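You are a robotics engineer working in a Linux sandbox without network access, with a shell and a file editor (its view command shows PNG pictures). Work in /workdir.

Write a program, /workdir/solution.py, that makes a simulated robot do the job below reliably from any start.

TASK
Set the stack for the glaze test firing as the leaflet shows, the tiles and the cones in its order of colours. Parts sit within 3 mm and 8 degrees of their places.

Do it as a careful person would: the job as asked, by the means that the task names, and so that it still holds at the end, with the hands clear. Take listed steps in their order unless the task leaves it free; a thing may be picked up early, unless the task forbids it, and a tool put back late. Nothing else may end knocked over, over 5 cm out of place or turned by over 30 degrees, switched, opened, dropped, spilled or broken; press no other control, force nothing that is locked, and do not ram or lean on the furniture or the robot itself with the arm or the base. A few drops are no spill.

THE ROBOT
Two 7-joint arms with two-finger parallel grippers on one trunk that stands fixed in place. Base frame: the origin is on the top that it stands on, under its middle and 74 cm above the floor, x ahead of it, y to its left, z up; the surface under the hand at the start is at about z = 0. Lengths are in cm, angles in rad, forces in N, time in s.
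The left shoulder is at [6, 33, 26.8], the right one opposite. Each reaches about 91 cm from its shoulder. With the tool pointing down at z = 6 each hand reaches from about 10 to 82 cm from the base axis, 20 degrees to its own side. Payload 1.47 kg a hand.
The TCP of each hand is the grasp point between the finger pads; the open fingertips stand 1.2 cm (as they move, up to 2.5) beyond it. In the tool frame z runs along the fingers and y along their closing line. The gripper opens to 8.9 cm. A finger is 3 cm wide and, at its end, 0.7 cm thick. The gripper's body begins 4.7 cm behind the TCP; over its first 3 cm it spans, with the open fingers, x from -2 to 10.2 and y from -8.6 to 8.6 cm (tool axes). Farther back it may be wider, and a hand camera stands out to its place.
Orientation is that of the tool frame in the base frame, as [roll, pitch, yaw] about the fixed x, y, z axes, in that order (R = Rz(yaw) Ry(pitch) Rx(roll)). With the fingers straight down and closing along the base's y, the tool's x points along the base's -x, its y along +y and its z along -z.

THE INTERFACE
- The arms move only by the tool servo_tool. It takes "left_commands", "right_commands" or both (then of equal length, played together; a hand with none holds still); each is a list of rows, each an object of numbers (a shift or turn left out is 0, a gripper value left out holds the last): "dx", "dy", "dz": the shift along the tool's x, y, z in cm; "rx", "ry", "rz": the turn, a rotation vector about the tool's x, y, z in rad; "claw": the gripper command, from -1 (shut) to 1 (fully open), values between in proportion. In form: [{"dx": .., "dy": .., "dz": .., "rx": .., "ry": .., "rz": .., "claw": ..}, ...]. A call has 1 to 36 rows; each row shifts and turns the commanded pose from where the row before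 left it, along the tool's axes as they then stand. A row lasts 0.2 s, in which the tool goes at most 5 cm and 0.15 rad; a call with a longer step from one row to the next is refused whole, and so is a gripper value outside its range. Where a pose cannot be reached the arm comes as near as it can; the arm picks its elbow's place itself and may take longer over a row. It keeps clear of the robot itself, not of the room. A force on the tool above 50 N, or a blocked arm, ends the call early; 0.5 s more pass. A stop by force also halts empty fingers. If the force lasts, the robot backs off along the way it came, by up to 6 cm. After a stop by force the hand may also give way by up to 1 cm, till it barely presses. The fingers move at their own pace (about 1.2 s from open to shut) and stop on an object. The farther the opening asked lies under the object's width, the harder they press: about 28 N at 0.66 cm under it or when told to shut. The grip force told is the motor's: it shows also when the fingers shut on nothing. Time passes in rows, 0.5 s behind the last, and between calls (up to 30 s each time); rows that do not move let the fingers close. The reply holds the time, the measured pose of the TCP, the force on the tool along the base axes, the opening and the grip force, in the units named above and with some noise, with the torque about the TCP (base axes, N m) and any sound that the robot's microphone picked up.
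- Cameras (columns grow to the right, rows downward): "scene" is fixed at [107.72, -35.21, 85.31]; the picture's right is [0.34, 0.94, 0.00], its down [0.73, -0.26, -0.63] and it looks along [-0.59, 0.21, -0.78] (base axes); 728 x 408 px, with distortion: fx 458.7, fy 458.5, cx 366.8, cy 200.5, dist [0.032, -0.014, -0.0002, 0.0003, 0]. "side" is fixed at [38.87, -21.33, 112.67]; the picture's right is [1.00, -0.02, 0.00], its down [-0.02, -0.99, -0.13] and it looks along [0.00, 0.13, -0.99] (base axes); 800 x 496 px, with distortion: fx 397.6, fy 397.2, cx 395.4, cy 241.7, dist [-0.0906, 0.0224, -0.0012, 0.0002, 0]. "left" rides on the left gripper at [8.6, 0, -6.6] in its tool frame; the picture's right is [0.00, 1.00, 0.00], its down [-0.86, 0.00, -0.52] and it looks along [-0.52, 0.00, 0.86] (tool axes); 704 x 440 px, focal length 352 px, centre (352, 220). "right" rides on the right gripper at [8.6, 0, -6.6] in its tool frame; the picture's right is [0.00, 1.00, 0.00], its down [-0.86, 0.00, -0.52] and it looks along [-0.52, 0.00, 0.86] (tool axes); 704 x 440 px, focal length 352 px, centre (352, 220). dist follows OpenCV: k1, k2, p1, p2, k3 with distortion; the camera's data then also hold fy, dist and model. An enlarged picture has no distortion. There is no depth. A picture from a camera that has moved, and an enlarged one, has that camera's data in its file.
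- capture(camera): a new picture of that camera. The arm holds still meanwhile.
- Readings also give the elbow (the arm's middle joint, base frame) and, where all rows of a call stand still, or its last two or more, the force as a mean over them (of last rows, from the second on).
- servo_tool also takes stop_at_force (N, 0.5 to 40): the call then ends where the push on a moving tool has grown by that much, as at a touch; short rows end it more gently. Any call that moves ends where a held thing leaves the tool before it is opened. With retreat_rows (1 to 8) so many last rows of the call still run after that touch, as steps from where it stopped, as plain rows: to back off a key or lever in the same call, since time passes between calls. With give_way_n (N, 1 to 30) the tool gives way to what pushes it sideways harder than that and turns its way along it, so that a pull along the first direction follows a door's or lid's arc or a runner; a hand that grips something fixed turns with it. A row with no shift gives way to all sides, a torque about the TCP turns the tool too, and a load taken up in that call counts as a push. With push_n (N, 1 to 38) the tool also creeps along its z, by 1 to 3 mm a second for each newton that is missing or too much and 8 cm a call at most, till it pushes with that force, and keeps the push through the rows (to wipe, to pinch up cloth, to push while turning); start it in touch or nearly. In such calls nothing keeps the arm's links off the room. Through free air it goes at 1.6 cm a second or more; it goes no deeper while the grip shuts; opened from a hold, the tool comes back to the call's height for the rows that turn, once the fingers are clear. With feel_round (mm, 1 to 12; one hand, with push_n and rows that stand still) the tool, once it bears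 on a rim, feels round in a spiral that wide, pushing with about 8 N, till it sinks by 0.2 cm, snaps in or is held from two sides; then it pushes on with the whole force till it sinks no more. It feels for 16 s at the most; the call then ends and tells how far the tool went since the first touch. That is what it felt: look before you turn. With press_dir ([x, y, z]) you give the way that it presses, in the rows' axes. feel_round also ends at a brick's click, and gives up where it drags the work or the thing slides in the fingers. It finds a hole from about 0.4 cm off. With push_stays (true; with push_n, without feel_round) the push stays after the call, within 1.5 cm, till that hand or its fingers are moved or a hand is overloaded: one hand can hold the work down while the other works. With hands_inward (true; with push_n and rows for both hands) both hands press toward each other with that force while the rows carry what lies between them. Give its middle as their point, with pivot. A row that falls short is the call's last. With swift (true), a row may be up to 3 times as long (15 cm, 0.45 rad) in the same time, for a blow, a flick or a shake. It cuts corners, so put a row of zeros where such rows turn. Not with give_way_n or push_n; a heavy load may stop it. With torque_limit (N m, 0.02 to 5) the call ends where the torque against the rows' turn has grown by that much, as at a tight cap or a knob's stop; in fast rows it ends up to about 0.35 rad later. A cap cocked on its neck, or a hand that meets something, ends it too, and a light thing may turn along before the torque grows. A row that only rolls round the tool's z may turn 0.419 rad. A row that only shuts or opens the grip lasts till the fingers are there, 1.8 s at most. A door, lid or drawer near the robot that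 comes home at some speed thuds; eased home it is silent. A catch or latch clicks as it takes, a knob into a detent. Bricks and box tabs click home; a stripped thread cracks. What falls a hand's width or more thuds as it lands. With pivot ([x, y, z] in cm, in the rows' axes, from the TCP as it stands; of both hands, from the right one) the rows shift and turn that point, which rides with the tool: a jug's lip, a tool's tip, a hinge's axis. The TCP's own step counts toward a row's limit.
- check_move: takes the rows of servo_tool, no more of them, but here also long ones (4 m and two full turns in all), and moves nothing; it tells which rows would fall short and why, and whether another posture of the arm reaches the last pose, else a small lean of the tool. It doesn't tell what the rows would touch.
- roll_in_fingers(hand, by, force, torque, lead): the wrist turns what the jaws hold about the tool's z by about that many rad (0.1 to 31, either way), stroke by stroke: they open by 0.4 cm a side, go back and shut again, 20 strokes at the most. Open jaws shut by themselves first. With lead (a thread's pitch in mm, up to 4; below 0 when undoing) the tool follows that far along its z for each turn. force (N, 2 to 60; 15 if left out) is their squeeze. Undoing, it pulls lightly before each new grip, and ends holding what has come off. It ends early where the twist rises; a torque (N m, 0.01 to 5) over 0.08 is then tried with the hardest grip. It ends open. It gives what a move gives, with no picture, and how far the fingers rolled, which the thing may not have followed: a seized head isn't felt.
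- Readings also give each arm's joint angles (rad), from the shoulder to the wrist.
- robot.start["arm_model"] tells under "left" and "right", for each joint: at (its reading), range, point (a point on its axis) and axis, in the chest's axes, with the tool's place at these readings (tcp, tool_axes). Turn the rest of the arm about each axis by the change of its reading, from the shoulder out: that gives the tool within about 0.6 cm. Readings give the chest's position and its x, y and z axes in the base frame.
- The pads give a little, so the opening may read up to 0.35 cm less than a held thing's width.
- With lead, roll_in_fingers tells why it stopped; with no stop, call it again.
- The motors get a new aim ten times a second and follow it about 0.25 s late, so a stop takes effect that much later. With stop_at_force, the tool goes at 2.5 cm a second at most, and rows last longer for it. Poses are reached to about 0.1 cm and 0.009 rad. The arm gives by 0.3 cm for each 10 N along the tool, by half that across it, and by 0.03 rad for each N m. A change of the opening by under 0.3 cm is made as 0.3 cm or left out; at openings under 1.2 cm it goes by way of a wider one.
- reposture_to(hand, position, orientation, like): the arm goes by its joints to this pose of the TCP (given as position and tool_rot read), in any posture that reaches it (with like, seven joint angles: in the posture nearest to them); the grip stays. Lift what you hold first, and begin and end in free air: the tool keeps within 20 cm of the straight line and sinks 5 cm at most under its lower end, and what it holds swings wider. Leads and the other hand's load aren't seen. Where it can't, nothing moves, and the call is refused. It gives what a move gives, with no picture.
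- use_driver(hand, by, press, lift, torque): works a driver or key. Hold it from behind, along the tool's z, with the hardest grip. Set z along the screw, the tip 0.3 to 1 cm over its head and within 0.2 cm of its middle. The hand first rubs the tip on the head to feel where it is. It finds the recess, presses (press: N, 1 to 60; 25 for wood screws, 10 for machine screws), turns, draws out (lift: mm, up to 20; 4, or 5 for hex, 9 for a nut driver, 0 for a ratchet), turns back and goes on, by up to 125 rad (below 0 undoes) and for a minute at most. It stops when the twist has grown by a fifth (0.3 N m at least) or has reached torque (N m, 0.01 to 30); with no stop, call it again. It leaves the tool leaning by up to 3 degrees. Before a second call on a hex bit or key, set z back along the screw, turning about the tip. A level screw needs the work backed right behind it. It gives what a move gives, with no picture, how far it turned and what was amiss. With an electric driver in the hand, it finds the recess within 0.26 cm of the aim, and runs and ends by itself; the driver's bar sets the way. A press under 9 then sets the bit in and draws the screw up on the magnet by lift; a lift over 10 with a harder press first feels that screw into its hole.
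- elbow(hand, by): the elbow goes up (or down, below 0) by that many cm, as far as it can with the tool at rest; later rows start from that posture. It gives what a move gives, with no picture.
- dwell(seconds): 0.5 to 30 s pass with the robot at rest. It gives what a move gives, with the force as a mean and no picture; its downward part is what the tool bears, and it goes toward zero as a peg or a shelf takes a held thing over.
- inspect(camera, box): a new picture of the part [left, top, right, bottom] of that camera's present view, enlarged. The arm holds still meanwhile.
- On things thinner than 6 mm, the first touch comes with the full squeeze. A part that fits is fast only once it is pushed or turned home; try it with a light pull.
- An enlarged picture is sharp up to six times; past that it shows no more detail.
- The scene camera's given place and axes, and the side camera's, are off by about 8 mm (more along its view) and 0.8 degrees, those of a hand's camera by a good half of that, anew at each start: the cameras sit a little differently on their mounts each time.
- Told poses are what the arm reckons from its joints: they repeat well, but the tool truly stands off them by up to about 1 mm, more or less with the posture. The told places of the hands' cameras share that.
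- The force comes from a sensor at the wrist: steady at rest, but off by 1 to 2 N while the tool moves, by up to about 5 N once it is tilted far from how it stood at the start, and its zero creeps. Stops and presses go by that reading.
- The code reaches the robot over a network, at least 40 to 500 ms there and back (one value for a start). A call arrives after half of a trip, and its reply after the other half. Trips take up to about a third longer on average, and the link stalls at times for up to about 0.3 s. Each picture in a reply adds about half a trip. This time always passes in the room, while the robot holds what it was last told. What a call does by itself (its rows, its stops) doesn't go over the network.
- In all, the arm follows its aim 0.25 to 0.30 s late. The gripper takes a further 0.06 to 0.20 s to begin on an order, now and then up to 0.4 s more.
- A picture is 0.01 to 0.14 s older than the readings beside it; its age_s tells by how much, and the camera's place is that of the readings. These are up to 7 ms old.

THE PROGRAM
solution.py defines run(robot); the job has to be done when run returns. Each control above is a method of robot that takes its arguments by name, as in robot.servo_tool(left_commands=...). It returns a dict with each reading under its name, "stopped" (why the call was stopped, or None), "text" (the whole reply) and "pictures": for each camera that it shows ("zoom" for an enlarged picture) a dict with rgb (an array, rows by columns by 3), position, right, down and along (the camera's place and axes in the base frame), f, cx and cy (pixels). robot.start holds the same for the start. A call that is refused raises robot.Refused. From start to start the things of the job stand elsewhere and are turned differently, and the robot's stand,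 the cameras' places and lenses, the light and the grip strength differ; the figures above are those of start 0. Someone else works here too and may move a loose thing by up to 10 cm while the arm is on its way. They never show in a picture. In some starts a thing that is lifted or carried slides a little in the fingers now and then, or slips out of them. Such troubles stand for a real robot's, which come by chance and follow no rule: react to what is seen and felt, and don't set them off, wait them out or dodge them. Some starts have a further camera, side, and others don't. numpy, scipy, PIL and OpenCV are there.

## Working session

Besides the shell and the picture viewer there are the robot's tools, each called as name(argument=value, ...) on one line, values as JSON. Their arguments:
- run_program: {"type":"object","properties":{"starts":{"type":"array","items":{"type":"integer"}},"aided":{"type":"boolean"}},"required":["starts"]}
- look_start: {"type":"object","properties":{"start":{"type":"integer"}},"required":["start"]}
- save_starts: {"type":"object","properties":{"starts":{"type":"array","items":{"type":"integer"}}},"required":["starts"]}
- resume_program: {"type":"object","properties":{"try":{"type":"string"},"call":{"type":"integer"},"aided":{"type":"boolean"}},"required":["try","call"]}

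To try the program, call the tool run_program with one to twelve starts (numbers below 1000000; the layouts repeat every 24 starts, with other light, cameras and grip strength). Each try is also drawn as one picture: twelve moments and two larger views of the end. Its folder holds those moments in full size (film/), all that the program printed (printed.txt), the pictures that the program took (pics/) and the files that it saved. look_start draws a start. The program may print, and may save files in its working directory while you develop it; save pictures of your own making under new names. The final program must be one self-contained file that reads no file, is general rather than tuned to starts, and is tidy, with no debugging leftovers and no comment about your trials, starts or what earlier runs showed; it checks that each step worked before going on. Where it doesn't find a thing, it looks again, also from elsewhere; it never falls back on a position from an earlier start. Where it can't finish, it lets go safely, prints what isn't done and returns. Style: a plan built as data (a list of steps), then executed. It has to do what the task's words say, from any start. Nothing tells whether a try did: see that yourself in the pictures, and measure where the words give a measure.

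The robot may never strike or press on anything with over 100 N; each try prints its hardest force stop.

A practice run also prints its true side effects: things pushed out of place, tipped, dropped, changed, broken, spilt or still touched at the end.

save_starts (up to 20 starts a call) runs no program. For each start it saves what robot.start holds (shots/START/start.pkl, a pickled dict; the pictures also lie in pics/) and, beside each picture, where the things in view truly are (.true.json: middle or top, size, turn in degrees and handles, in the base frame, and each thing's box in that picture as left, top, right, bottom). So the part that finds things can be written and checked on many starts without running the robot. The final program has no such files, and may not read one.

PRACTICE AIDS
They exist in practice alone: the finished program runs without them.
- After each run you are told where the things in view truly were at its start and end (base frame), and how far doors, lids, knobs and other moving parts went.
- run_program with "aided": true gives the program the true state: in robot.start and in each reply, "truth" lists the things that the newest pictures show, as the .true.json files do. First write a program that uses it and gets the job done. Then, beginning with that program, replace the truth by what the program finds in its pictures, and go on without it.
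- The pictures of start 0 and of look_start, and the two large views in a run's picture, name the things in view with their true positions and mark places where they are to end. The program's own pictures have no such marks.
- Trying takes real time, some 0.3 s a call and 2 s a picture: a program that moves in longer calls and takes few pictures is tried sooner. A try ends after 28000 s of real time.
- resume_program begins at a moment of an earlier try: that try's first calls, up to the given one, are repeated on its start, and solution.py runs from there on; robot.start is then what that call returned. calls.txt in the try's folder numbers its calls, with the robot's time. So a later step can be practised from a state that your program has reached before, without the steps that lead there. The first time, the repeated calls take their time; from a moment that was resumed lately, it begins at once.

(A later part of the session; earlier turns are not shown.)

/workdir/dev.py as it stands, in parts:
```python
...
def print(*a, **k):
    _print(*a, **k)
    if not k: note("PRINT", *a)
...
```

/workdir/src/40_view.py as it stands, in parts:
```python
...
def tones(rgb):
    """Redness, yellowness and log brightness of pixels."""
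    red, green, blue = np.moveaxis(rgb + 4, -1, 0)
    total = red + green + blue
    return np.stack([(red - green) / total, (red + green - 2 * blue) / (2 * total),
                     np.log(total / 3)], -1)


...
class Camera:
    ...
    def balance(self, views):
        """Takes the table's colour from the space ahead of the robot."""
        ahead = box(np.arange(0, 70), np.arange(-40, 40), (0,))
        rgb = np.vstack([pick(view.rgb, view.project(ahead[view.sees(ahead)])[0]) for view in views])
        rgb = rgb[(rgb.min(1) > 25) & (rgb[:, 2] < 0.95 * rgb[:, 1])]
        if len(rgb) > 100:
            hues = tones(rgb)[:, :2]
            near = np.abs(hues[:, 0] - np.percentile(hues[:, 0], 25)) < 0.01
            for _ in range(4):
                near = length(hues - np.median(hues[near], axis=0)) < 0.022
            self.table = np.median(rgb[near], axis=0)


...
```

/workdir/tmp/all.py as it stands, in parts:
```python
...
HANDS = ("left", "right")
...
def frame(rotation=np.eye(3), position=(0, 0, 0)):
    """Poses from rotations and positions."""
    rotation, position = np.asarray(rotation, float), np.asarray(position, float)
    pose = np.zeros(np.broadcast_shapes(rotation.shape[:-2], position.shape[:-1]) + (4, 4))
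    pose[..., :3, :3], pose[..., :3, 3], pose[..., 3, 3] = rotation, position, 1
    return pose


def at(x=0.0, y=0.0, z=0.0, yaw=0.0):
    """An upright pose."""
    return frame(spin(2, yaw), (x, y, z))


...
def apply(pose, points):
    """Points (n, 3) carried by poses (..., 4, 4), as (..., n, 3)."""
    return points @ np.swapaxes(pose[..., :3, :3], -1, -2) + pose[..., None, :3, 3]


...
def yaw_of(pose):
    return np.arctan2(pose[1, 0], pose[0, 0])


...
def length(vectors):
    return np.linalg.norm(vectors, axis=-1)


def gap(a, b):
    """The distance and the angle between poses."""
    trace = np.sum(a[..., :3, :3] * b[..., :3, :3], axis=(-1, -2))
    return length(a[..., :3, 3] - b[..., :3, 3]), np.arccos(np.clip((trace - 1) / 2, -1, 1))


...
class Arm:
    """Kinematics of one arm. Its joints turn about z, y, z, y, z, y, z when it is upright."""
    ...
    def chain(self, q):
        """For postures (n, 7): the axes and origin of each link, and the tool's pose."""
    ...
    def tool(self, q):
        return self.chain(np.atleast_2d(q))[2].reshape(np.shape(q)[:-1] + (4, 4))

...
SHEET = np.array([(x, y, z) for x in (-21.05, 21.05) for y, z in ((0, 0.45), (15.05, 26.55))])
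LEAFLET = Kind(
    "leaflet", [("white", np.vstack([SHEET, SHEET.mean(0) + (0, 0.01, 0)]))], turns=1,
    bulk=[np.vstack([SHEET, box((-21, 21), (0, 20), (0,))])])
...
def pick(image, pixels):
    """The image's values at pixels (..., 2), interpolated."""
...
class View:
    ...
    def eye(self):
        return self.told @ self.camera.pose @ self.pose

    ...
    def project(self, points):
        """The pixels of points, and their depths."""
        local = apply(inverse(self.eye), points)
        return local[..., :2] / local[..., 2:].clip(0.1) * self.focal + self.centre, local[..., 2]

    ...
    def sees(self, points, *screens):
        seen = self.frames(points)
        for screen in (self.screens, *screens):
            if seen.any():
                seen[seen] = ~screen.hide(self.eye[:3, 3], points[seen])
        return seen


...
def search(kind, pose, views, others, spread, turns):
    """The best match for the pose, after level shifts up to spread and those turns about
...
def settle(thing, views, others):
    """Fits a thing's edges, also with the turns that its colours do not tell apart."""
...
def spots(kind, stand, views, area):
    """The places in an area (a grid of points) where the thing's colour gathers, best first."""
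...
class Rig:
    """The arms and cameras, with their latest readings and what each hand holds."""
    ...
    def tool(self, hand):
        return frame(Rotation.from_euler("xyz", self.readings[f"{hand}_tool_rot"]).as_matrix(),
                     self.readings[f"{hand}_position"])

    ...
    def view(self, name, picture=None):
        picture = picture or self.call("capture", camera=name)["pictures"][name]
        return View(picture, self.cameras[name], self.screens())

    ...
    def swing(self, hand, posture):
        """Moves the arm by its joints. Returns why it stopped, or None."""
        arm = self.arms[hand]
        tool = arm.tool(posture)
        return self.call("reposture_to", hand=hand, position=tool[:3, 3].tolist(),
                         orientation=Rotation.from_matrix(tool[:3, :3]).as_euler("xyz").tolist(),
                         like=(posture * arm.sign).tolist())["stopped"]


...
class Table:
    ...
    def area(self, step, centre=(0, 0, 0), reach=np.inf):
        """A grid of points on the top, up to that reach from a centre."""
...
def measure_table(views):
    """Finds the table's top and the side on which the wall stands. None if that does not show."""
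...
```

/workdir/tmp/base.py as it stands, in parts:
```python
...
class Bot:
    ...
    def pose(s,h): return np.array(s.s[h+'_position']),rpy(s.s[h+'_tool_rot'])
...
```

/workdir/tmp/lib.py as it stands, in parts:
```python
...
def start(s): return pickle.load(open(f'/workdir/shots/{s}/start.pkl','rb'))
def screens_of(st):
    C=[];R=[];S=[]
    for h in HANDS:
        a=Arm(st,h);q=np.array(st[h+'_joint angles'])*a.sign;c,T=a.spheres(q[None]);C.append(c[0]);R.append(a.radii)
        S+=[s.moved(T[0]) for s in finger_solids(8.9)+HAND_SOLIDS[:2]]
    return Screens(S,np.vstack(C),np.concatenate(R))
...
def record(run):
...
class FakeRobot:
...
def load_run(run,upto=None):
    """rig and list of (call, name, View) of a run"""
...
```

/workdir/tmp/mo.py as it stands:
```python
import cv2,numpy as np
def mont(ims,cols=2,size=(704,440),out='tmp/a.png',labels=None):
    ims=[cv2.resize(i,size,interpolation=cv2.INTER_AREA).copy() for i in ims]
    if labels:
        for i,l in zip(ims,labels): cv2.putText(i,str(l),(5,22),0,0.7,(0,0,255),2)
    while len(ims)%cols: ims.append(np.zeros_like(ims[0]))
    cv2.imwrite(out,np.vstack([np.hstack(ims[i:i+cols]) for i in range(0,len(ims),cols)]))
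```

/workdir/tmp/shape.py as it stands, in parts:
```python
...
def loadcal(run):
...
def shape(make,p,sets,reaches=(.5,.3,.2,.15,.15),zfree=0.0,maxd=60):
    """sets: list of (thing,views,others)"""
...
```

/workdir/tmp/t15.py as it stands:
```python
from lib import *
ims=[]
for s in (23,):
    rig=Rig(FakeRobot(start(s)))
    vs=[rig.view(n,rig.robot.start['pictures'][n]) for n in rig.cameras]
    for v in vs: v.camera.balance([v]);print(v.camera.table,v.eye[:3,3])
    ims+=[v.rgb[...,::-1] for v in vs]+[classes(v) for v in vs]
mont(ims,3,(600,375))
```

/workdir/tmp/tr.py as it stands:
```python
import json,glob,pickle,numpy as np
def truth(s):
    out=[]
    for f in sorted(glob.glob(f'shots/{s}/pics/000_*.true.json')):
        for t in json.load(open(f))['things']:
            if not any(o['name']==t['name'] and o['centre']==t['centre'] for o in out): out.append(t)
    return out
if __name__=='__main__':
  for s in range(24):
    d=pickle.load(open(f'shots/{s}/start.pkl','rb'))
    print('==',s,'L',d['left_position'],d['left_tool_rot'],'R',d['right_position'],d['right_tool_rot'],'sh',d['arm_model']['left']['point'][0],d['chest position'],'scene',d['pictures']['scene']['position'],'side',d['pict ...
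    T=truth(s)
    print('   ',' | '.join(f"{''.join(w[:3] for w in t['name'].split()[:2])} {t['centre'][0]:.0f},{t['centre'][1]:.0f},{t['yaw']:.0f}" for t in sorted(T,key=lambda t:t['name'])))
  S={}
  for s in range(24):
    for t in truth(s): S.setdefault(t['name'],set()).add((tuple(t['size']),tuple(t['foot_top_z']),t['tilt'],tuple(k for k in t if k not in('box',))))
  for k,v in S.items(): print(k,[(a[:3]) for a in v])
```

View /workdir/tmp/a.png

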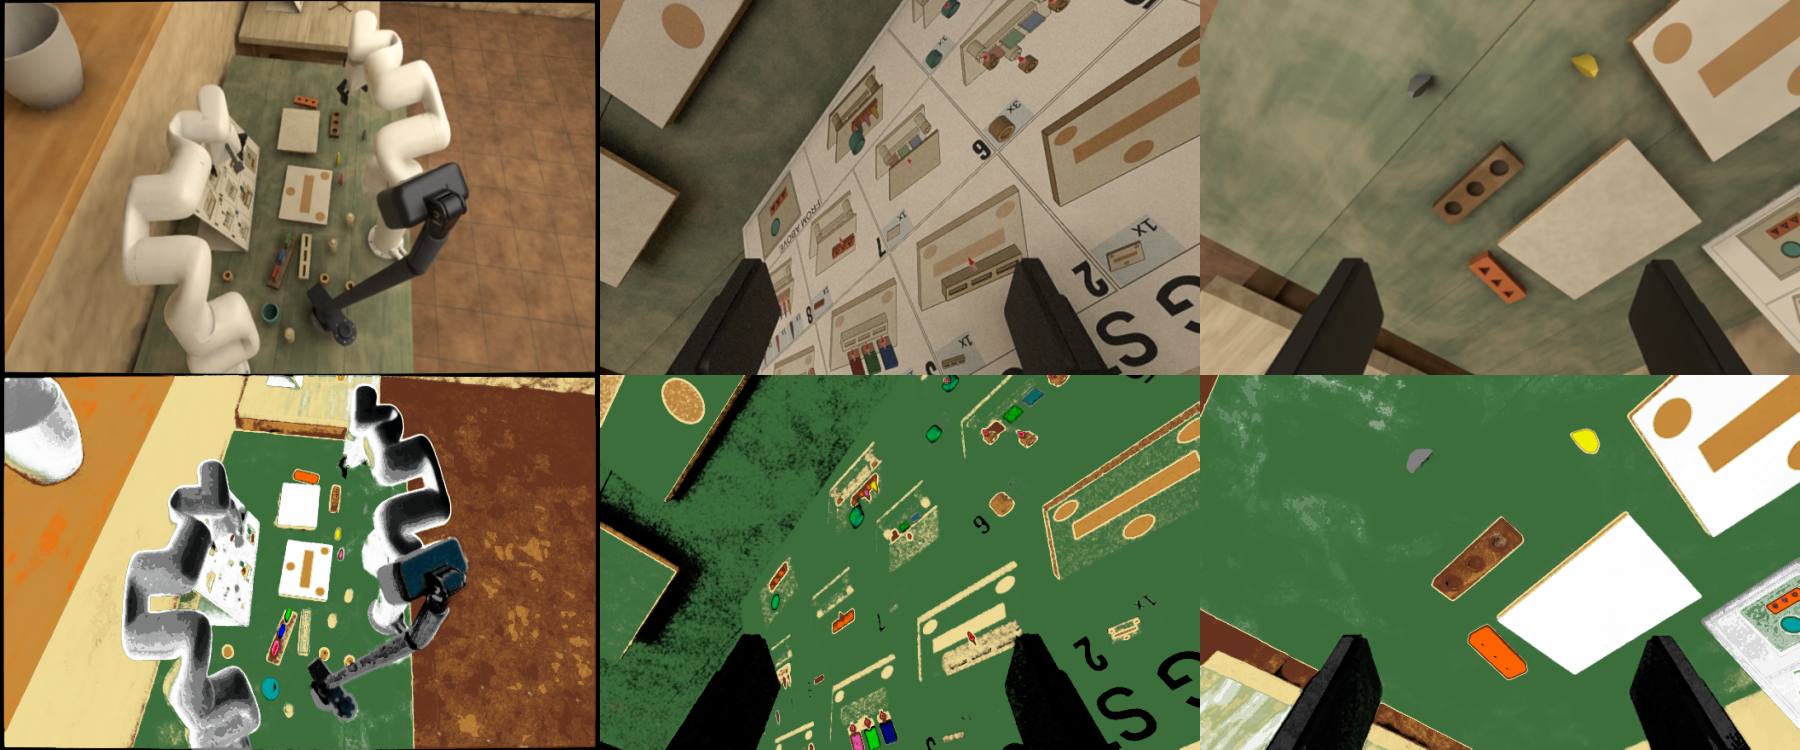

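```bash
cd /workdir && python - <<'EOF'
s=open('src/40_view.py').read()
old=s[s.index("            hues = tones(rgb)[:, :2]"):s.index("            self.table = np.median(rgb[near], axis=0)")]
s=s.replace(old,"""            tone = tones(rgb) / (0.022, 0.022, 0.6)
            greenness = 0.3 * tone[:, 1] - tone[:, 0]
            near = np.abs(greenness - np.percentile(greenness, 88)) < 0.3
            for _ in range(4):
                near = length(tone - np.median(tone[near], axis=0)) < 1
""")
open('src/40_view.py','w').write(s)
EOF
python tmp/t8.py; python tmp/t15.py; cat > tmp/t16.py <<'EOF'
from lib import *
for s in range(24):
    rig=Rig(FakeRobot(start(s)))
    vs=[rig.view(n,rig.robot.start['pictures'][n]) for n in rig.cameras]
    for v in vs: v.camera.balance([v])
    print(s,[tones(v.camera.table).round(3) if v.camera.table is not None else None for v in vs])
for r in ('008_start5','008_start21'):
    rig,vs=load_run(r);print([tones(c.table).round(3) for c in rig.cameras.values()])
EOF
python tmp/t16.py
```

```text
0 table 90.0 [ -37. -107.] [43. 24.] [1684, 0, 0, 0]
1 table 1.0 [ -5.3 -75.3] [77.  66.7] [2994, 0, 0, 0]
2 table 1.0 [ -8.1 -61.3] [76.  69.2] [4109, 0, 0, 0]
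3 table 0.0 [ -8. -73.] [75. 62.] [1551, 0, 0, 0]
4 table 0.0 [ -6. -87.] [74. 38.] [4196, 0, 0, 0]
5 table 1.0 [ -4.2 -71.1] [77.7 66.7] [4313, 0, 0, 0]
6 table 1.0 [ -5.7 -68.2] [75.  63.2] [3627, 0, 0, 0]
7 table 0.0 [ -6. -55.] [76. 74.] [3279, 0, 0, 0]
8 table 90.0 [ -37. -129.] [45.  5.] [2069, 0, 0, 0]
9 table 90.0 [ -37. -123.] [47.  9.] [2438, 0, 0, 0]
10 table 90.0 [ -37. -113.] [46. 17.] [1751, 0, 0, 0]
11 table 0.0 [ -3. -46.] [77. 82.] [2807, 0, 0, 0]
12 table 1.0 [ -6.8 -68.6] [75.  64.8] [1923, 0, 0, 0]
13 table 90.0 [ -38. -102.] [45. 28.] [1012, 0, 0, 0]
14 table 90.0 [ -37. -129.] [50.  9.] [2652, 0, 0, 0]
15 table 359.0 [ -5.6 -61.7] [76.1 63.2] [3141, 0, 0, 0]
16 table 90.0 [ -37. -110.] [45. 11.] [1568, 0, 0, 0]
17 table 0.0 [ -7. -71.] [74. 61.] [3173, 0, 0, 0]
18 table 89.0 [ -36.5 -116.7] [46.6 15.6] [1269, 0, 0, 0]
19 table 91.0 [ -39.3 -108.6] [40.2 18.4] [2161, 0, 0, -7256]
20 table 0.0 [  2. -64.] [76. 67.] [1658, 0, 0, 0]
21 table 90.0 [ -38. -109.] [40. 32.] [301, 0, 0, 0]
22 table 359.0 [ -4.9 -58.8] [75.  79.2] [5107, 0, 0, 0]
23 table 45.0 [ -25.5 -109.6] [54.4 15.6] [3537, 0, 0, 0]
0.30220985412597656
table 1.0 [ -4.2 -71.1] [77.6 66.7] [4314, 0, 0, 0]
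table 1.0 [ -6.6 -71.1] [77.6 68.4] [4314, 0, 0, 0]
table 0.0 [ -7. -70.] [77. 69.] [4067, 0, 0, 0]
table 1.0 [ -7.9 -70.8] [77.8 69.5] [4722, 0, 0, 0]
table 0.0 [ -8. -70.] [77. 70.] [4754, 0, 0, 0]
table 90.0 [ -38. -109.] [40. 32.] [292, 0, 0, 0]
table 90.0 [ -38. -109.] [44. 32.] [470, 0, 0, 0]
table 90.0 [ -37. -109.] [44. 32.] [470, 0, 0, 0]
table 90.0 [ -38. -110.] [46. 30.] [2301, 0, 0, 0]
table 90.0 [ -38. -110.] [46. 30.] [3536, 0, 0, 0]
[87. 84. 59.] [-24.24  27.14 125.05]
[80. 77. 58.] [40.68  2.57 32.29]
[94. 92. 68.] [ 35.18 -47.57  34.5 ]
0 [array([0.011, 0.089, 4.782], dtype=float32), array([0.005, 0.076, 4.883], dtype=float32), array([-0.003,  0.069,  4.885], dtype=float32)]
1 [array([0.007, 0.084, 4.515], dtype=float32), array([0.007, 0.09 , 4.529], dtype=float32), array([0.019, 0.11 , 4.454], dtype=float32)]
2 [array([0.003, 0.077, 4.774], dtype=float32), array([0.02 , 0.092, 4.585], dtype=float32), array([-0.007,  0.077,  4.561], dtype=float32)]
3 [array([0.022, 0.102, 4.518], dtype=float32), array([0.011, 0.093, 4.511], dtype=float32), array([0.004, 0.09 , 4.374], dtype=float32)]
4 [array([0.004, 0.083, 4.55 ], dtype=float32), array([-0.02 ,  0.061,  4.435], dtype=float32), array([0.013, 0.093, 4.612], dtype=float32)]
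5 [array([0.007, 0.098, 4.588], dtype=float32), array([-0.003,  0.088,  4.648], dtype=float32), array([-0.01 ,  0.081,  4.618], dtype=float32)]
6 [array([0.003, 0.078, 4.612], dtype=float32), array([0.014, 0.094, 4.525], dtype=float32), array([0.011, 0.083, 4.5  ], dtype=float32)]
7 [array([0.021, 0.105, 4.554], dtype=float32), array([0.016, 0.097, 4.534], dtype=float32), array([0.011, 0.094, 4.47 ], dtype=float32)]
8 [array([-0.009,  0.078,  4.733], dtype=float32), array([0.011, 0.087, 4.836], dtype=float32), array([-0.015,  0.079,  4.9  ], dtype=float32)]
9 [array([0.014, 0.1  , 4.776], dtype=float32), array([0.021, 0.104, 4.733], dtype=float32), array([0.019, 0.102, 4.946], dtype=float32)]
10 [array([0.015, 0.093, 4.874], dtype=float32), array([0.   , 0.075, 4.673], dtype=float32), array([0.005, 0.085, 4.888], dtype=float32)]
11 [array([0.006, 0.075, 4.663], dtype=float32), array([0.003, 0.083, 4.588], dtype=float32), array([0.006, 0.091, 4.464], dtype=float32)]
12 [array([0.017, 0.098, 4.612], dtype=float32), array([0.006, 0.092, 4.691], dtype=float32), array([0.007, 0.093, 4.536], dtype=float32)]
13 [array([0.003, 0.077, 4.667], dtype=float32), array([0.   , 0.068, 4.578], dtype=float32), array([-0.013,  0.058,  4.644], dtype=float32)]
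14 [array([-0.003,  0.081,  4.654], dtype=float32), array([0.   , 0.08 , 4.641], dtype=float32), array([0.   , 0.077, 4.721], dtype=float32)]
15 [array([-0.007,  0.074,  4.602], dtype=float32), array([0.   , 0.095, 4.431], dtype=float32), array([0.011, 0.103, 4.522], dtype=float32)]
16 [array([0.003, 0.089, 4.638], dtype=float32), array([0.032, 0.113, 4.638], dtype=float32), array([-0.006,  0.081,  4.782], dtype=float32)]
17 [array([0.007, 0.092, 4.547], dtype=float32), array([0.075, 0.146, 4.489], dtype=float32), array([0.008, 0.098, 4.439], dtype=float32)]
18 [array([0.01 , 0.092, 4.561], dtype=float32), array([0.   , 0.075, 4.673], dtype=float32), array([0.012, 0.088, 4.727], dtype=float32)]
19 [array([-0.006,  0.076,  4.73 ], dtype=float32), array([0.018, 0.089, 4.685], dtype=float32), array([0.007, 0.086, 5.002], dtype=float32)]
20 [array([0.009, 0.085, 4.313], dtype=float32), array([0.012, 0.093, 4.682], dtype=float32), array([0.006, 0.087, 4.635], dtype=float32)]
21 [array([0.   , 0.069, 4.625], dtype=float32), array([0.003, 0.063, 4.588], dtype=float32), array([-0.003,  0.064,  4.721], dtype=float32)]
22 [array([0.009, 0.091, 4.344], dtype=float32), array([0.021, 0.105, 4.394], dtype=float32), array([-0.009,  0.081,  4.304], dtype=float32)]
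23 [array([0.012, 0.11 , 4.39 ], dtype=float32), array([0.013, 0.09 , 4.326], dtype=float32), array([0.008, 0.094, 4.485], dtype=float32)]
[array([0.007, 0.098, 4.588], dtype=float32), array([-0.006,  0.086,  4.654], dtype=float32), array([-0.01 ,  0.081,  4.618], dtype=float32)]
[array([0.   , 0.069, 4.625], dtype=float32), array([0.007, 0.065, 4.582], dtype=float32), array([0.   , 0.067, 4.598], dtype=float32)]
```

```bash
cd /workdir && sed -i 's/rgb = rgb\[(rgb.min(1) > 25) \& (rgb\[:, 2\] < 0.95 \* rgb\[:, 1\])\]/rgb = rgb[(rgb.min(1) > 25) \& (rgb[:, 2] < 0.95 * rgb[:, 1]) \& (rgb[:, 0] < 1.16 * rgb[:, 1])]/' src/40_view.py && cat > tmp/t17.py <<'EOF'
from lib import *
for run in sys.argv[1:]:
    rec=record(run); st=rec[0][3]; arms={h:Arm(st,h) for h in HANDS}; rd=dict(st)
    print(arms['left'].limits.T)
    for n,name,k,r in rec[1:]:
        if isinstance(r,str): print(n,'REFUSED',r);continue
        if name=='reposture_to':
            h=k['hand'];a=arms[h];q0=np.array(rd[h+'_joint angles'])*a.sign;q=np.array(r[h+'_joint angles'])*a.sign;w=np.array(k['like'])*a.sign
            dt=r['t']-rd['t'];ex=dt-np.abs(q-q0).max()/.85
            if np.abs(q-w).max()>.12 or ex>2.2: print(n,h,'dt %.1f extra %.1f'%(dt,ex),'\n   from',q0,'\n   want',w,'\n   got ',q, r['text'][:150].replace('\n',' | ') if 0 else '')
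        if 't' in r: rd.update(r)
EOF
python tmp/t17.py 008_start5 008_start21
```

```text
[[-3.054 -2.025 -3.054 -0.052 -3.054 -1.658 -3.054]
 [ 3.054  2.059  3.054  3.159  3.054  3.107  3.054]]
14 right dt 2.5 extra 1.3 
   from [ 1.262 -1.176 -1.079  1.415 -0.583  1.979 -1.396] 
   want [ 1.536 -0.885 -0.991  1.424 -0.679  1.64  -0.198] 
   got  [ 1.34  -0.644 -1.121  1.443 -0.367  1.515 -0.387] 
16 right dt 4.8 extra 2.0 
   from [ 1.34  -0.644 -1.121  1.443 -0.367  1.515 -0.387] 
   want [ 1.572 -1.39  -0.133  1.719  0.128  2.248 -1.29 ] 
   got  [ 0.154 -0.869 -0.489  1.6    0.333  2.62  -2.763] 
19 right dt 5.4 extra 4.5 
   from [ 1.52  -1.581  0.41   2.264  0.436  2.058 -1.749] 
   want [ 1.379 -0.867 -0.344  1.512  0.185  2.049 -1.652] 
   got  [ 1.37  -0.867 -0.342  1.517  0.19   2.047 -1.656] 
26 right dt 3.6 extra 2.5 
   from [ 0.443  0.784 -1.3    0.983  0.541  1.876  0.22 ] 
   want [-0.459  0.976 -1.709  0.947  0.397  2.175 -0.504] 
   got  [-0.45   0.934 -1.635  0.948  0.337  2.159 -0.464] 
34 left dt 3.2 extra 2.4 
   from [-2.014 -0.796  0.602  2.267  0.082  2.028  2.201] 
   want [-2.734 -0.54   1.25   1.632  0.505  1.924  2.173] 
   got  [-2.705 -0.506  1.253  1.637  0.476  1.908  2.201] 
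39 right dt 3.4 extra 2.5 
   from [-1.63   1.173 -2.815  2.367  0.307  2.03  -1.312] 
   want [-0.948  0.949 -2.222  1.639  0.673  2.288 -1.507] 
   got  [-0.874  0.874 -2.199  1.655  0.63   2.231 -1.438] 
59 right dt 3.6 extra 2.8 
   from [-1.431  1.363 -2.421  2.171  0.41   2.304  1.801] 
   want [-0.928  1.246 -2.355  1.69   0.544  2.294  0.98 ] 
   got  [-0.803  1.127 -2.288  1.709  0.48   2.213  1.121] 
63 left dt 1.5 extra 0.8 
   from [-1.189 -1.028  0.75   1.997  0.134  1.782  1.014] 
   want [-1.19  -1.551  0.714  2.276  0.63   1.845  1.383] 
   got  [-0.927 -1.321  0.761  2.306  0.463  1.676  1.621] 
69 right dt 4.5 extra 1.2 
   from [ 0.393  1.3   -2.34   1.831  1.182  2.271 -0.564] 
   want [-0.458  1.762 -2.501  2.343  0.232  2.38   1.383] 
   got  [ 0.272  1.197 -2.489  2.4    0.223  2.164  2.271] 
71 left dt 3.3 extra 3.0 
   from [-2.597 -0.73   0.967  2.101  0.115  1.51   1.031] 
   want [-2.681 -0.523  1.089  1.888  0.141  1.749  0.685] 
   got  [-2.62  -0.469  1.065  1.89   0.101  1.744  0.735] 
82 left dt 3.8 extra 2.3 
   from [-1.419 -0.871  1.101  1.745  0.819  1.862 -1.731] 
   want [-2.111 -0.788  0.452  1.289  0.206  2.314 -0.568] 
   got  [-2.018 -0.756  0.466  1.29   0.162  2.302 -0.492] 
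[[-3.054 -2.025 -3.054 -0.052 -3.054 -1.658 -3.054]
 [ 3.054  2.059  3.054  3.159  3.054  3.107  3.054]]
7 left dt 2.4 extra 2.3 
   from [-0.552 -0.567 -0.105  2.161 -0.211  1.321 -0.192] 
   want [-0.57  -1.09  -0.035  2.369  0.066  1.572 -0.593] 
   got  [-0.468 -0.592 -0.162  2.169 -0.239  1.346 -0.173] 
24 left dt 5.3 extra 4.4 
   from [ 0.361  0.665 -2.126  1.408  0.288  2.021  0.991] 
   want [ 0.275  0.591 -1.512  1.391  0.296  1.809  1.778] 
   got  [ 0.279  0.588 -1.513  1.395  0.295  1.806  1.777] 
30 right dt 2.5 extra 1.5 
   from [ 1.81  -0.618 -1.489  1.841 -0.628  1.401 -1.176] 
   want [ 1.813 -1.101 -0.66   1.78  -0.125  1.537 -0.099] 
   got  [ 1.517 -0.901 -0.686  1.777  0.155  1.543 -0.349] 
41 right dt 3.4 extra 2.8 
   from [ 1.456 -1.286  0.323  2.48   0.223  1.731  1.344] 
   want [ 1.255 -1.253 -0.004  1.934  0.165  1.739  1.397] 
   got  [ 1.267 -1.255 -0.003  1.936  0.159  1.737  1.407] 
48 right dt 1.7 extra 1.0 
   from [ 1.103  0.798 -2.051  1.497  0.49   2.463  1.77 ] 
   want [ 1.55   1.357 -2.355  2.017  0.504  2.202  1.383] 
   got  [ 1.714  1.199 -2.314  2.039  0.442  2.105  1.564] 
50 right dt 2.2 extra 1.7 
   from [ 1.714  1.199 -2.314  2.039  0.442  2.105  1.564] 
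   want [ 1.458  1.124 -2.067  1.57   0.155  2.283  1.273] 
   got  [ 1.538  0.986 -1.995  1.576  0.099  2.264  1.421] 
60 left dt 3.5 extra 2.7 
   from [-0.539  0.267  0.449  1.501 -0.675  1.609  2.173] 
   want [-0.449  0.442  0.28   1.073 -0.193  1.813  1.518] 
   got  [-0.428  0.442  0.25   1.072 -0.183  1.813  1.508] 
65 right dt 1.7 extra 0.8 
   from [-1.216  0.831  2.621  1.131 -0.328  1.997  1.988] 
   want [-1.233  0.774  1.992  1.235 -0.496  1.958  2.067] 
   got  [-1.299  0.661  1.894  1.243 -0.367  1.913  1.97 ] 
75 right dt 4.5 extra 2.4 
   from [-2.417  1.103  2.724  2.396 -0.073  1.819 -0.124] 
   want [-0.624  0.097  1.036  0.632  0.16   2.425 -1.225] 
   got  [-0.661  0.096  1.073  0.635  0.159  2.423 -1.223] 
77 right dt 2.7 extra 1.0 
   from [ 0.007 -0.04  -0.056  1.124 -0.339  1.695 -0.271] 
   want [ 0.846 -0.889 -0.617  0.993  0.589  1.679 -1.1  ] 
   got  [ 0.538 -0.654 -0.976  0.948  1.145  1.922 -1.267] 
81 left dt 3.2 extra 2.7 
   from [ 0.049  0.73  -1.874  1.628  0.717  2.021 -1.335] 
   want [ 0.184  0.751 -1.782  1.467  0.965  2.061 -1.778] 
   got  [ 0.208  0.675 -1.721  1.473  0.897  2.002 -1.738] 
85 left dt 2.8 extra 1.3 
   from [ 0.241  1.175 -2.059  1.398  1.161  1.93   1.012] 
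   want [-0.279  1.415 -2.417  1.731  1.035  2.411  2.173] 
   got  [-0.119  1.265 -2.299  1.758  0.929  2.241  2.295] 
89 left dt 4.4 extra 1.1 
   from [ 0.014  1.323 -2.213  1.777  0.731  2.419  2.587] 
   want [-0.059  1.671 -2.564  1.376  2.36   2.239 -0.198] 
   got  [ 0.26   0.602 -1.133  1.381  0.737  1.197 -0.176] 
```

```bash
cd /workdir && cat > tmp/t17.py <<'EOF'
from lib import *
import matplotlib; matplotlib.use('Agg')
EOF
python tmp/t17.py; cat > tmp/t17.py <<'EOF'
from lib import *
R=[]
for run in sys.argv[1:]:
    rec=record(run); st=rec[0][3]; arms={h:Arm(st,h) for h in HANDS}; rd=dict(st)
    for n,name,k,r in rec[1:]:
        if isinstance(r,str): print(n,'REFUSED',r);continue
        if name=='reposture_to' and not r['stopped']:
            h=k['hand'];a=arms[h];q0=np.array(rd[h+'_joint angles'])*a.sign;q=np.array(r[h+'_joint angles'])*a.sign;w=np.array(k['like'])*a.sign
            _,o,T=a.chain(np.array([w,q]))
            sg=1 if h=='left' else -1
            R.append((np.abs(q-w).max(),n,h[0],'elbow',o[0,3].round(0),'d',(o[1,3]-o[0,3]).round(1),'wrist z',o[0,4,2].round(),'q',w.round(1),'dq %.1f'%np.abs(w-q0).max(),'t %.1f'%(r['t']-rd['t'])))
        if 't' in r: rd.update(r)
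R.sort(key=lambda r:r[4][2])
for r in R[:60]: print('%.2f'%r[0],*r[1:])
print([round(r[0],2) for r in R[60:]])
EOF
python tmp/t17.py 008_start5 008_start21
```

```text
0.89 69 r elbow [ 31. -49.  25.] d [ 0.5 19.7 16. ] wrist z 52.0 q [-0.5  1.8 -2.5  2.3  0.2  2.4  1.4] dq 1.9 t 4.5
1.62 89 l elbow [35. 28. 28.] d [-10.4   4.7  21.5] wrist z 54.0 q [-0.1  1.7 -2.6  1.4  2.4  2.2 -0.2] dq 2.8 t 4.4
0.03 17 r elbow [  2. -62.  31.] d [ 0.8 -0.   0.4] wrist z 60.0 q [ 1.5 -1.6  0.4  2.3  0.4  2.1 -1.8] dq 1.3 t 2.5
0.26 63 l elbow [-2. 61. 31.] d [-5.9 -4.3  6.4] wrist z 55.0 q [-1.2 -1.6  0.7  2.3  0.6  1.8  1.4] dq 0.5 t 1.5
0.17 85 l elbow [32. 22. 35.] d [-0.   4.1  3.7] wrist z 61.0 q [-0.3  1.4 -2.4  1.7  1.   2.4  2.2] dq 1.2 t 2.8
0.03 53 r elbow [  6. -61.  36.] d [0.5 0.1 0.3] wrist z 58.0 q [-1.4  1.4 -2.4  2.2  0.4  2.3  1.8] dq 2.0 t 3.3
1.47 16 r elbow [  7. -61.  37.] d [-19.5  22.5  12.1] wrist z 72.0 q [ 1.6 -1.4 -0.1  1.7  0.1  2.2 -1.3] dq 1.0 t 4.8
0.08 60 r elbow [ 34. -28.  37.] d [-1.   1.5  1.6] wrist z 61.0 q [ 0.3  1.4 -2.4  1.8  1.2  2.3 -0.6] dq 1.7 t 2.9
0.04 35 l elbow [34. 35. 37.] d [-0.3  0.7  0.7] wrist z 60.0 q [ 0.2  1.3 -2.2  1.6  1.1  2.4 -1.8] dq 1.0 t 2.1
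0.18 48 r elbow [10. -5. 37.] d [-4.2 -1.5  4.1] wrist z 59.0 q [ 1.5  1.4 -2.4  2.   0.5  2.2  1.4] dq 0.6 t 1.7
0.02 87 l elbow [34. 29. 37.] d [-0.1  0.4  0.4] wrist z 57.0 q [-0.   1.3 -2.2  1.8  0.7  2.4  2.6] dq 0.3 t 1.7
0.02 37 l elbow [ 8.  5. 38.] d [-0.5  0.1  0.3] wrist z 58.0 q [-1.6  1.3  2.5  2.3 -0.8  2.   1. ] dq 0.8 t 1.8
0.01 50 l elbow [ 6.  6. 39.] d [ 0.3 -0.1 -0.3] wrist z 56.0 q [-1.7  1.3  2.5  2.3 -0.8  1.9 -1.8] dq 0.5 t 1.5
0.08 83 l elbow [33. 34. 39.] d [-0.7  0.8  1.4] wrist z 60.0 q [ 0.2  1.2 -2.1  1.4  1.2  2.   1. ] dq 2.7 t 4.4
0.02 8 r elbow [  3. -59.  40.] d [-0.3  0.2  0.3] wrist z 60.0 q [ 1.3 -1.2 -1.1  1.4 -0.6  2.  -1.4] dq 1.5 t 3.1
0.02 49 l elbow [18.  9. 40.] d [ 0.6  0.  -0.5] wrist z 58.0 q [-1.3  1.2  2.4  2.2 -0.5  1.8 -2.1] dq 0.7 t 1.7
0.14 59 r elbow [ 19. -56.  40.] d [1.5 2.8 2.8] wrist z 64.0 q [-0.9  1.2 -2.4  1.7  0.5  2.3  1. ] dq 0.8 t 3.6
0.05 32 r elbow [  3. -59.  40.] d [-1.5  0.  -0.4] wrist z 58.0 q [ 1.5 -1.3  0.3  2.5  0.2  1.7  1.4] dq 0.9 t 2.0
0.01 91 r elbow [ 11. -59.  40.] d [-0.3 -0.1 -0. ] wrist z 57.0 q [ 1.8 -1.3  0.   2.6  0.4  1.6 -1.4] dq 1.2 t 2.7
0.01 41 r elbow [ -2. -58.  41.] d [ 0.3 -0.1 -0. ] wrist z 72.0 q [ 1.3 -1.3 -0.   1.9  0.2  1.7  1.4] dq 0.5 t 3.4
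0.08 28 r elbow [  1. -58.  42.] d [2.2 0.  0.6] wrist z 61.0 q [-1.7  1.2 -2.8  2.4  0.3  2.1 -1.4] dq 0.7 t 2.6
0.15 50 r elbow [13. -8. 42.] d [-1.9 -1.6  3.1] wrist z 60.0 q [ 1.5  1.1 -2.1  1.6  0.2  2.3  1.3] dq 0.5 t 2.2
0.10 40 r elbow [ 27. -47.  43.] d [-0.9  0.8  1.7] wrist z 58.0 q [-0.4  1.  -1.8  1.2  0.7  2.5 -1.9] dq 0.5 t 2.4
0.01 54 r elbow [ 31. -35.  43.] d [-0.2 -0.   0.2] wrist z 57.0 q [-0.3  1.1  2.1  1.9 -0.7  1.8 -2.6] dq 1.0 t 2.0
0.07 26 r elbow [ 25. -48.  44.] d [-0.3  0.3  0.7] wrist z 61.0 q [-0.5  1.  -1.7  0.9  0.4  2.2 -0.5] dq 0.9 t 3.6
0.06 52 r elbow [ 25. -48.  44.] d [-0.6  0.9  1.3] wrist z 56.0 q [-0.5  1.  -1.9  1.6  0.5  2.3 -0.3] dq 1.9 t 4.2
0.05 62 l elbow [ 2. 57. 44.] d [-0.9 -0.9  0.9] wrist z 63.0 q [-1.2 -1.1  0.7  2.   0.2  1.8  1. ] dq 1.3 t 3.4
0.02 12 l elbow [21. 14. 44.] d [-0.1  0.2  0.3] wrist z 60.0 q [-0.8  0.8 -0.5  0.5  0.   2.4  2. ] dq 0.6 t 2.4
0.30 30 r elbow [ 15. -56.  44.] d [-6.7  2.2  4.4] wrist z 69.0 q [ 1.8 -1.1 -0.7  1.8 -0.1  1.5 -0.1] dq 1.1 t 2.5
0.01 71 r elbow [ 18. -54.  44.] d [-0.3  0.   0.3] wrist z 63.0 q [-1.2  1.   2.1  1.6 -0.8  2.1 -2.2] dq 3.9 t 5.8
0.01 10 l elbow [-14.  20.  45.] d [-0.1 -0.1 -0.1] wrist z 61.0 q [ 0.5 -1.1 -0.1  2.4  0.1  1.3 -0.6] dq 2.0 t 3.7
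0.08 27 r elbow [ 12. -56.  45.] d [0.9 1.5 1.5] wrist z 67.0 q [-1.2  1.  -2.2  1.6  0.3  2.2 -1. ] dq 0.7 t 2.4
0.01 43 l elbow [20. 15. 45.] d [ 0.2 -0.1 -0.3] wrist z 60.0 q [-1.1  0.9  1.8  1.4 -0.6  2.1  0.6] dq 0.9 t 2.6
0.03 55 l elbow [19. 13. 45.] d [-0.2  0.4  0.6] wrist z 55.0 q [-1.2  0.9  1.6  1.4 -0.4  1.7 -0.7] dq 1.1 t 3.2
0.05 28 l elbow [30. 32. 45.] d [-0.3 -0.   0.4] wrist z 58.0 q [ 0.2  0.9 -1.4  1.   0.7  1.9  2.2] dq 0.8 t 2.5
0.07 66 r elbow [ 22. -50.  45.] d [-0.9  0.6  1.2] wrist z 57.0 q [-1.   0.9  1.8  1.6 -0.9  1.5  1.8] dq 0.5 t 1.7
0.09 73 r elbow [-12. -48.  45.] d [ 1.1 -2.2 -1. ] wrist z 59.0 q [-2.5  1.1  2.8  2.4 -0.   1.8 -0.2] dq 2.0 t 3.6
0.07 24 r elbow [ 28. -28.  46.] d [-0.4 -0.2  0.5] wrist z 60.0 q [ 0.4  0.8 -1.4  1.   0.6  1.9  0.2] dq 2.0 t 4.3
0.08 39 r elbow [ 15. -53.  46.] d [0.5 1.8 1.5] wrist z 67.0 q [-0.9  0.9 -2.2  1.6  0.7  2.3 -1.5] dq 0.7 t 3.4
0.08 80 l elbow [ 8. 56. 46.] d [-0.9 -1.4  1.6] wrist z 61.0 q [-1.5 -0.9  1.1  1.7  0.9  1.9 -1.8] dq 0.9 t 3.1
0.01 87 r elbow [-14. -44.  46.] d [-0.  -0.3 -0.2] wrist z 58.0 q [ 0.3 -1.  -0.8  2.1 -0.3  1.9 -2.6] dq 0.5 t 1.7
0.06 31 r elbow [  9. -55.  46.] d [-1.4 -0.   0.1] wrist z 79.0 q [ 1.7 -1.  -0.1  1.6  0.   1.9  0.5] dq 0.9 t 2.3
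0.03 51 r elbow [ 23. -17.  46.] d [ 0.1 -0.2  0.1] wrist z 50.0 q [ 0.9  0.7 -0.8  1.1 -0.1  2.7  0.5] dq 1.2 t 2.7
0.01 79 r elbow [ 16. -54.  46.] d [0.2 0.3 0.2] wrist z 58.0 q [ 2.1 -1.   0.3  2.4  0.3  1.7 -2.6] dq 0.6 t 1.7
0.07 4 r elbow [ -6. -52.  47.] d [-1.   1.2  0.4] wrist z 72.0 q [ 0.9 -1.  -0.3  1.9 -0.5  1.9  0.2] dq 2.0 t 3.6
0.01 77 r elbow [ 27. -27.  47.] d [-0.2  0.1  0.2] wrist z 68.0 q [ 0.5  0.9 -2.2  1.5  0.2  2.3  0.9] dq 1.4 t 3.4
0.04 20 l elbow [27. 28. 47.] d [-0.4 -0.   0.4] wrist z 57.0 q [ 0.   0.7 -1.3  1.1  0.8  1.6  2.2] dq 3.5 t 5.4
0.07 34 l elbow [28. 31. 47.] d [-1.1  0.5  1.2] wrist z 65.0 q [ 0.1  0.9 -2.   1.4  0.9  2.2 -0.8] dq 3.0 t 5.2
0.01 58 r elbow [ 19. -50.  47.] d [-0.2 -0.1  0.1] wrist z 62.0 q [-1.1  1.   2.6  2.2 -0.4  1.9  2.2] dq 2.0 t 3.6
0.31 14 r elbow [ 10. -54.  48.] d [-2.7  4.6  4. ] wrist z 70.0 q [ 1.5 -0.9 -1.   1.4 -0.7  1.6 -0.2] dq 1.2 t 2.5
0.04 41 r elbow [ 24. -23.  48.] d [ 0.5  0.3 -0.6] wrist z 61.0 q [ 0.7  0.8 -1.7  1.3  0.8  2.  -2.2] dq 1.1 t 2.9
0.07 44 l elbow [22. 19. 48.] d [-0.2  0.7  0.6] wrist z 59.0 q [-1.   0.8  1.4  1.2 -0.5  2.1  0.1] dq 0.6 t 2.0
0.05 75 l elbow [23. 45. 48.] d [ 1.4 -0.2 -1.1] wrist z 57.0 q [-2.4 -0.9  0.8  2.2  0.8  1.4 -1.8] dq 0.8 t 2.2
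0.03 10 l elbow [26. 25. 48.] d [-0.1 -0.   0.1] wrist z 65.0 q [-0.2  0.7 -0.9  0.7  0.7  1.9  1.8] dq 3.1 t 4.9
0.02 52 r elbow [ 27. -28.  48.] d [-0.1  0.2  0. ] wrist z 53.0 q [ 0.2  0.6  0.   1.  -0.7  2.6 -0.1] dq 0.8 t 1.8
0.07 69 l elbow [26. 28. 48.] d [-1.3  0.6  1.2] wrist z 61.0 q [ 0.   0.8 -1.9  1.6  0.8  2.1 -1.4] dq 0.2 t 1.2
0.01 78 r elbow [  8. -54.  48.] d [0.3 0.1 0.1] wrist z 75.0 q [ 1.7 -0.9  0.3  1.8  0.4  2.1 -2.1] dq 1.2 t 2.5
0.04 36 l elbow [23. 21. 49.] d [-0.6  0.4  0.7] wrist z 57.0 q [-0.9  0.8  1.9  1.8 -0.   2.1  0.9] dq 1.8 t 3.7
0.06 48 l elbow [24. 26. 49.] d [ 1.  -0.4 -1. ] wrist z 57.0 q [-0.6  0.7  1.7  1.6  0.   2.5 -2.5] dq 1.2 t 2.2
0.05 84 l elbow [24. 41. 49.] d [-0.5  0.9  0. ] wrist z 59.0 q [-2.7 -0.9  0.   2.4 -0.2  1.8  0.6] dq 1.1 t 2.1
[0.02, 0.01, 0.02, 0.13, 0.56, 0.08, 0.01, 0.01, 0.04, 0.02, 0.06, 0.08, 0.0, 0.04, 0.07, 0.09, 0.02, 0.01, 0.0, 0.03, 0.01, 0.02, 0.02, 0.02, 0.03, 0.06, 0.02, 0.01, 0.02, 0.01, 0.02, 0.03, 0.11, 0.01, 0.02, 0.02, 0.0, 0.04, 0.06, 0.0, 0.03, 0.1, 0.01, 0.12, 0.09, 0.03, 0.02, 0.0, 0.02, 0.02, 0.05, 0.04, 0.09]Traceback (most recent call last):
  File "/workdir/tmp/t17.py", line 2, in <module>
    import matplotlib; matplotlib.use('Agg')
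    ^^^^^^^^^^^^^^^^^
ModuleNotFoundError: No module named 'matplotlib'
```

```bash
cd /workdir && cat > tmp/t18.py <<'EOF'
from lib import *
R=[]
for run in sys.argv[1:]:
    rec=record(run); st=rec[0][3]; arms={h:Arm(st,h) for h in HANDS}; rd=dict(st)
    print(st['arm_model']['left'])
    print(arms['left'].upper,arms['left'].fore,arms['left'].wrist,arms['left'].shoulder,arms['right'].upper,arms['right'].fore,arms['right'].wrist,arms['right'].shoulder)
    for n,name,k,r in rec[1:]:
        if name=='reposture_to' and not r['stopped']:
            h=k['hand'];a=arms[h];q=np.array(r[h+'_joint angles'])*a.sign;w=np.array(k['like'])*a.sign
            T=frame(Rotation.from_euler('xyz',r[h+'_tool_rot']).as_matrix(),r[h+'_position'])
            R.append((np.abs(q-w).max(),*gap(a.tool(q),T),*gap(a.tool(w),T),abs(w[1])))
print(rec[1][3]['text'])
R=np.array(R);R=R[np.argsort(-R[:,0])];print(R[:25]);print(R[-12:]);print(R.mean(0))
EOF
python tmp/t18.py 008_start5 008_start21
```

```text
{'at': [1.07425, -0.4859, -0.41626, 2.15705, -0.19059, 1.43728, -2.41414], 'range': [[-3.05433, 3.05433], [-2.02458, 2.05949], [-3.05433, 3.05433], [-0.05236, 3.15905], [-3.05433, 3.05433], [-1.65806, 3.10669], [-3.05433, 3.05433]], 'point': [[6.0, 33.0, 0.0], [6.0, 33.0, 0.0], [-0.52, 45.03, 25.91], [3.37, 42.31, 28.15], [30.46, 20.17, 31.13], [30.46, 20.17, 31.13], [36.13, 15.11, 21.42]], 'axis': [[0.0, 0.0, -1.0], [0.8792, 0.4764, 0.0], [0.2225, -0.4106, -0.8842], [0.6338, 0.7501, -0.1889], [-0.7402, 0.659, 0.1334], [0.6648, 0.747, -0.0011], [0.001, 0.0006, 1.0]], 'slides': [False, False, False, False, False, False, False], 'tcp': [36.12, 15.1, 6.44], 'tool_axes': [[-1.0, -0.0001, 0.001], [-0.0001, 1.0, -0.0006], [-0.001, -0.0006, -1.0]]}
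[ 5.249 -0.    29.3  ] [-7.76   0.    34.245] [-7.597  0.    24.688] [ 6.013 33.008 26.81 ] [ 5.241 -0.    29.302] [-7.762  0.    34.245] [-7.619  0.    24.682] [  5.987 -32.992  26.81 ]
{'at': [0.27698, 0.01798, 0.12025, 1.91114, -0.00244, 1.21265, -2.74331], 'range': [[-3.05433, 3.05433], [-2.02458, 2.05949], [-3.05433, 3.05433], [-0.05236, 3.15905], [-3.05433, 3.05433], [-1.65806, 3.10669], [-3.05433, 3.05433]], 'point': [[6.0, 33.0, 0.0], [6.0, 33.0, 0.0], [6.5, 32.86, 29.3], [11.34, 30.83, 29.21], [43.42, 17.36, 24.46], [43.42, 17.36, 24.46], [50.43, 14.41, 14.76]], 'axis': [[0.0, 0.0, -1.0], [0.2735, 0.9619, 0.0], [-0.0172, 0.0049, -0.9998], [0.3869, 0.9221, -0.0021], [-0.8633, 0.363, 0.3505], [0.3877, 0.9218, 0.0001], [-0.0001, -0.0001, 1.0]], 'slides': [False, False, False, False, False, False, False], 'tcp': [50.43, 14.41, -0.22], 'tool_axes': [[-1.0, -0.0001, -0.0001], [-0.0001, 1.0, 0.0001], [0.0001, 0.0001, -1.0]]}
[ 5.242  0.    29.308] [-7.748  0.    34.25 ] [-7.608 -0.    24.68 ] [ 5.99 33.   26.8 ] [ 5.258 -0.    29.308] [-7.747  0.    34.244] [-7.606  0.    24.681] [  5.99 -33.    26.8 ]
t: 3.1
left_position: [50.43, 14.42, 26.64]
left_tool_rot: [3.14, 0.002, -1.64]
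left_contact_force: [0.1, 0.3, -0.1]
left_wrist_torque: [-0.04, 0.01, 0.0]
left_width: 8.88
left_finger_force: 0.0
left_joint angles: [0.283, 0.019, 0.115, 1.908, -0.003, 1.216, -1.243]
left_elbow: [11.4, 30.8, 56.01]
right_position: [54.96, -33.08, 26.57]
right_tool_rot: [3.141, 0.0, 3.14]
right_contact_force: [-0.1, -0.2, 0.0]
right_wrist_torque: [0.03, -0.01, 0.0]
right_width: 8.88
right_finger_force: 0.1
right_joint angles: [1.81, -0.641, -1.477, 1.84, -0.648, 1.41, -2.662]
right_elbow: [15.09, -48.39, 50.59]
chest position: [-0.01, 0.0, 26.8]
chest axes: [[1.0, 0.0, 0.0], [0.0, 1.0, 0.0], [0.0, 0.0, 1.0]]
[[1.623 0.044 0.002 0.035 0.006 1.671]
 [1.473 0.033 0.001 0.038 0.001 1.39 ]
 [0.888 0.058 0.004 0.075 0.006 1.762]
 [0.556 0.08  0.003 0.053 0.002 0.889]
 [0.312 0.138 0.004 0.058 0.008 0.885]
 [0.296 0.056 0.001 0.083 0.004 1.101]
 [0.263 0.034 0.003 0.051 0.002 1.551]
 [0.181 0.048 0.002 0.055 0.003 1.357]
 [0.17  0.057 0.002 0.04  0.002 1.415]
 [0.148 0.079 0.001 0.051 0.005 1.124]
 [0.141 0.047 0.001 0.071 0.004 1.246]
 [0.129 0.032 0.001 0.047 0.005 0.774]
 [0.12  0.024 0.002 0.096 0.005 0.261]
 [0.106 0.071 0.003 0.048 0.002 0.303]
 [0.097 0.036 0.002 0.188 0.001 1.011]
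 [0.096 0.078 0.001 0.041 0.004 0.297]
 [0.095 0.039 0.003 0.054 0.003 1.065]
 [0.093 0.064 0.001 0.12  0.003 0.788]
 [0.089 0.09  0.002 0.026 0.003 0.037]
 [0.088 0.028 0.001 0.052 0.005 0.084]
 [0.084 0.056 0.002 0.04  0.004 0.849]
 [0.083 0.027 0.002 0.066 0.005 1.197]
 [0.079 0.051 0.002 0.165 0.004 0.95 ]
 [0.078 0.046 0.004 0.06  0.006 1.239]
 [0.077 0.035 0.002 0.095 0.001 1.363]]
[[0.01  0.035 0.001 0.039 0.005 1.057]
 [0.009 0.074 0.002 0.045 0.002 0.92 ]
 [0.009 0.062 0.001 0.053 0.002 0.867]
 [0.007 0.064 0.002 0.047 0.003 0.358]
 [0.006 0.034 0.001 0.058 0.005 1.099]
 [0.005 0.068 0.002 0.018 0.004 0.218]
 [0.005 0.059 0.001 0.032 0.006 0.825]
 [0.005 0.035 0.002 0.056 0.004 0.017]
 [0.005 0.05  0.003 0.034 0.004 0.615]
 [0.004 0.088 0.003 0.063 0.003 0.267]
 [0.004 0.04  0.001 0.042 0.002 0.591]
 [0.003 0.075 0.002 0.055 0.007 0.475]]
[0.089 0.052 0.002 0.062 0.004 0.814]
```

```bash
cd /workdir
cat > tmp/t19.py <<'EOF'
from shape import *
ims=[]
for r in ('008_start5','008_start21'):
    rig,views,TT=loadcal(r)
    tb=measure_table(views)
    stand=at(yaw=yaw_of(tb.edge)-np.pi/2)
    for n in (2,4,6,10):
        R=[search(LEAFLET,at(*p)@stand,views[:n],[],.6*LEAFLET.radius,np.radians([-8,0,8])) for p in spots(LEAFLET,stand,views[:n],tb.area(1.5))[:4]]
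        print(n,[(round(sc,2),*th.pose[:2,3].round(1),np.degrees(yaw_of(th.pose)).round()) for sc,th in R])
    th=max(R,key=lambda r:r[0])[1]; print(settle(th,views,TT),th.pose[:3,3])
    u,v=np.meshgrid(np.linspace(0,1,842),np.linspace(1,0,602))
    P=SHEET[0]+u[...,None]*(SHEET[2]-SHEET[0])+v[...,None]*(SHEET[1]-SHEET[0])
    P=apply(th.pose,P)
    best=sorted(views,key=lambda w:-w.sees(P[::20,::20].reshape(-1,3)).mean()*((w.eye[:3,3]-P[300,420])@(th.pose[:3,:3]@(0,-.87,.5)))/length(w.eye[:3,3]-P[300,420])**2)[:2]
    for w in best: ims.append(pick(w.rgb,w.project(P)[0]).astype(np.uint8)[...,::-1])
mont(ims,2,(842,602))
EOF
python tmp/t19.py
```

```text
table 0.0 [ -7. -69.] [76. 69.] [3030, 0, 0, 0]
2 [(0.45, 49.2, -4.7, -86.0)]
4 [(0.44, 49.2, -4.7, -86.0)]
6 [(0.44, 49.2, -4.7, -86.0)]
10 [(0.82, 50.2, -3.9, -90.0)]
Support(share=0.9251980085923835, count=996) [50.216 -3.915  0.026]
table 90.0 [ -37. -109.] [46. 29.] [3797, 0, 0, 0]
2 [(0.61, 46.3, 21.4, 2.0)]
4 [(0.69, 46.7, 21.6, 3.0)]
6 [(0.84, 46.0, 21.6, 2.0)]
10 [(0.33, 44.4, 21.7, -7.0)]
Support(share=0.2946691493214537, count=1125) [44.688 21.837 -0.004]
```

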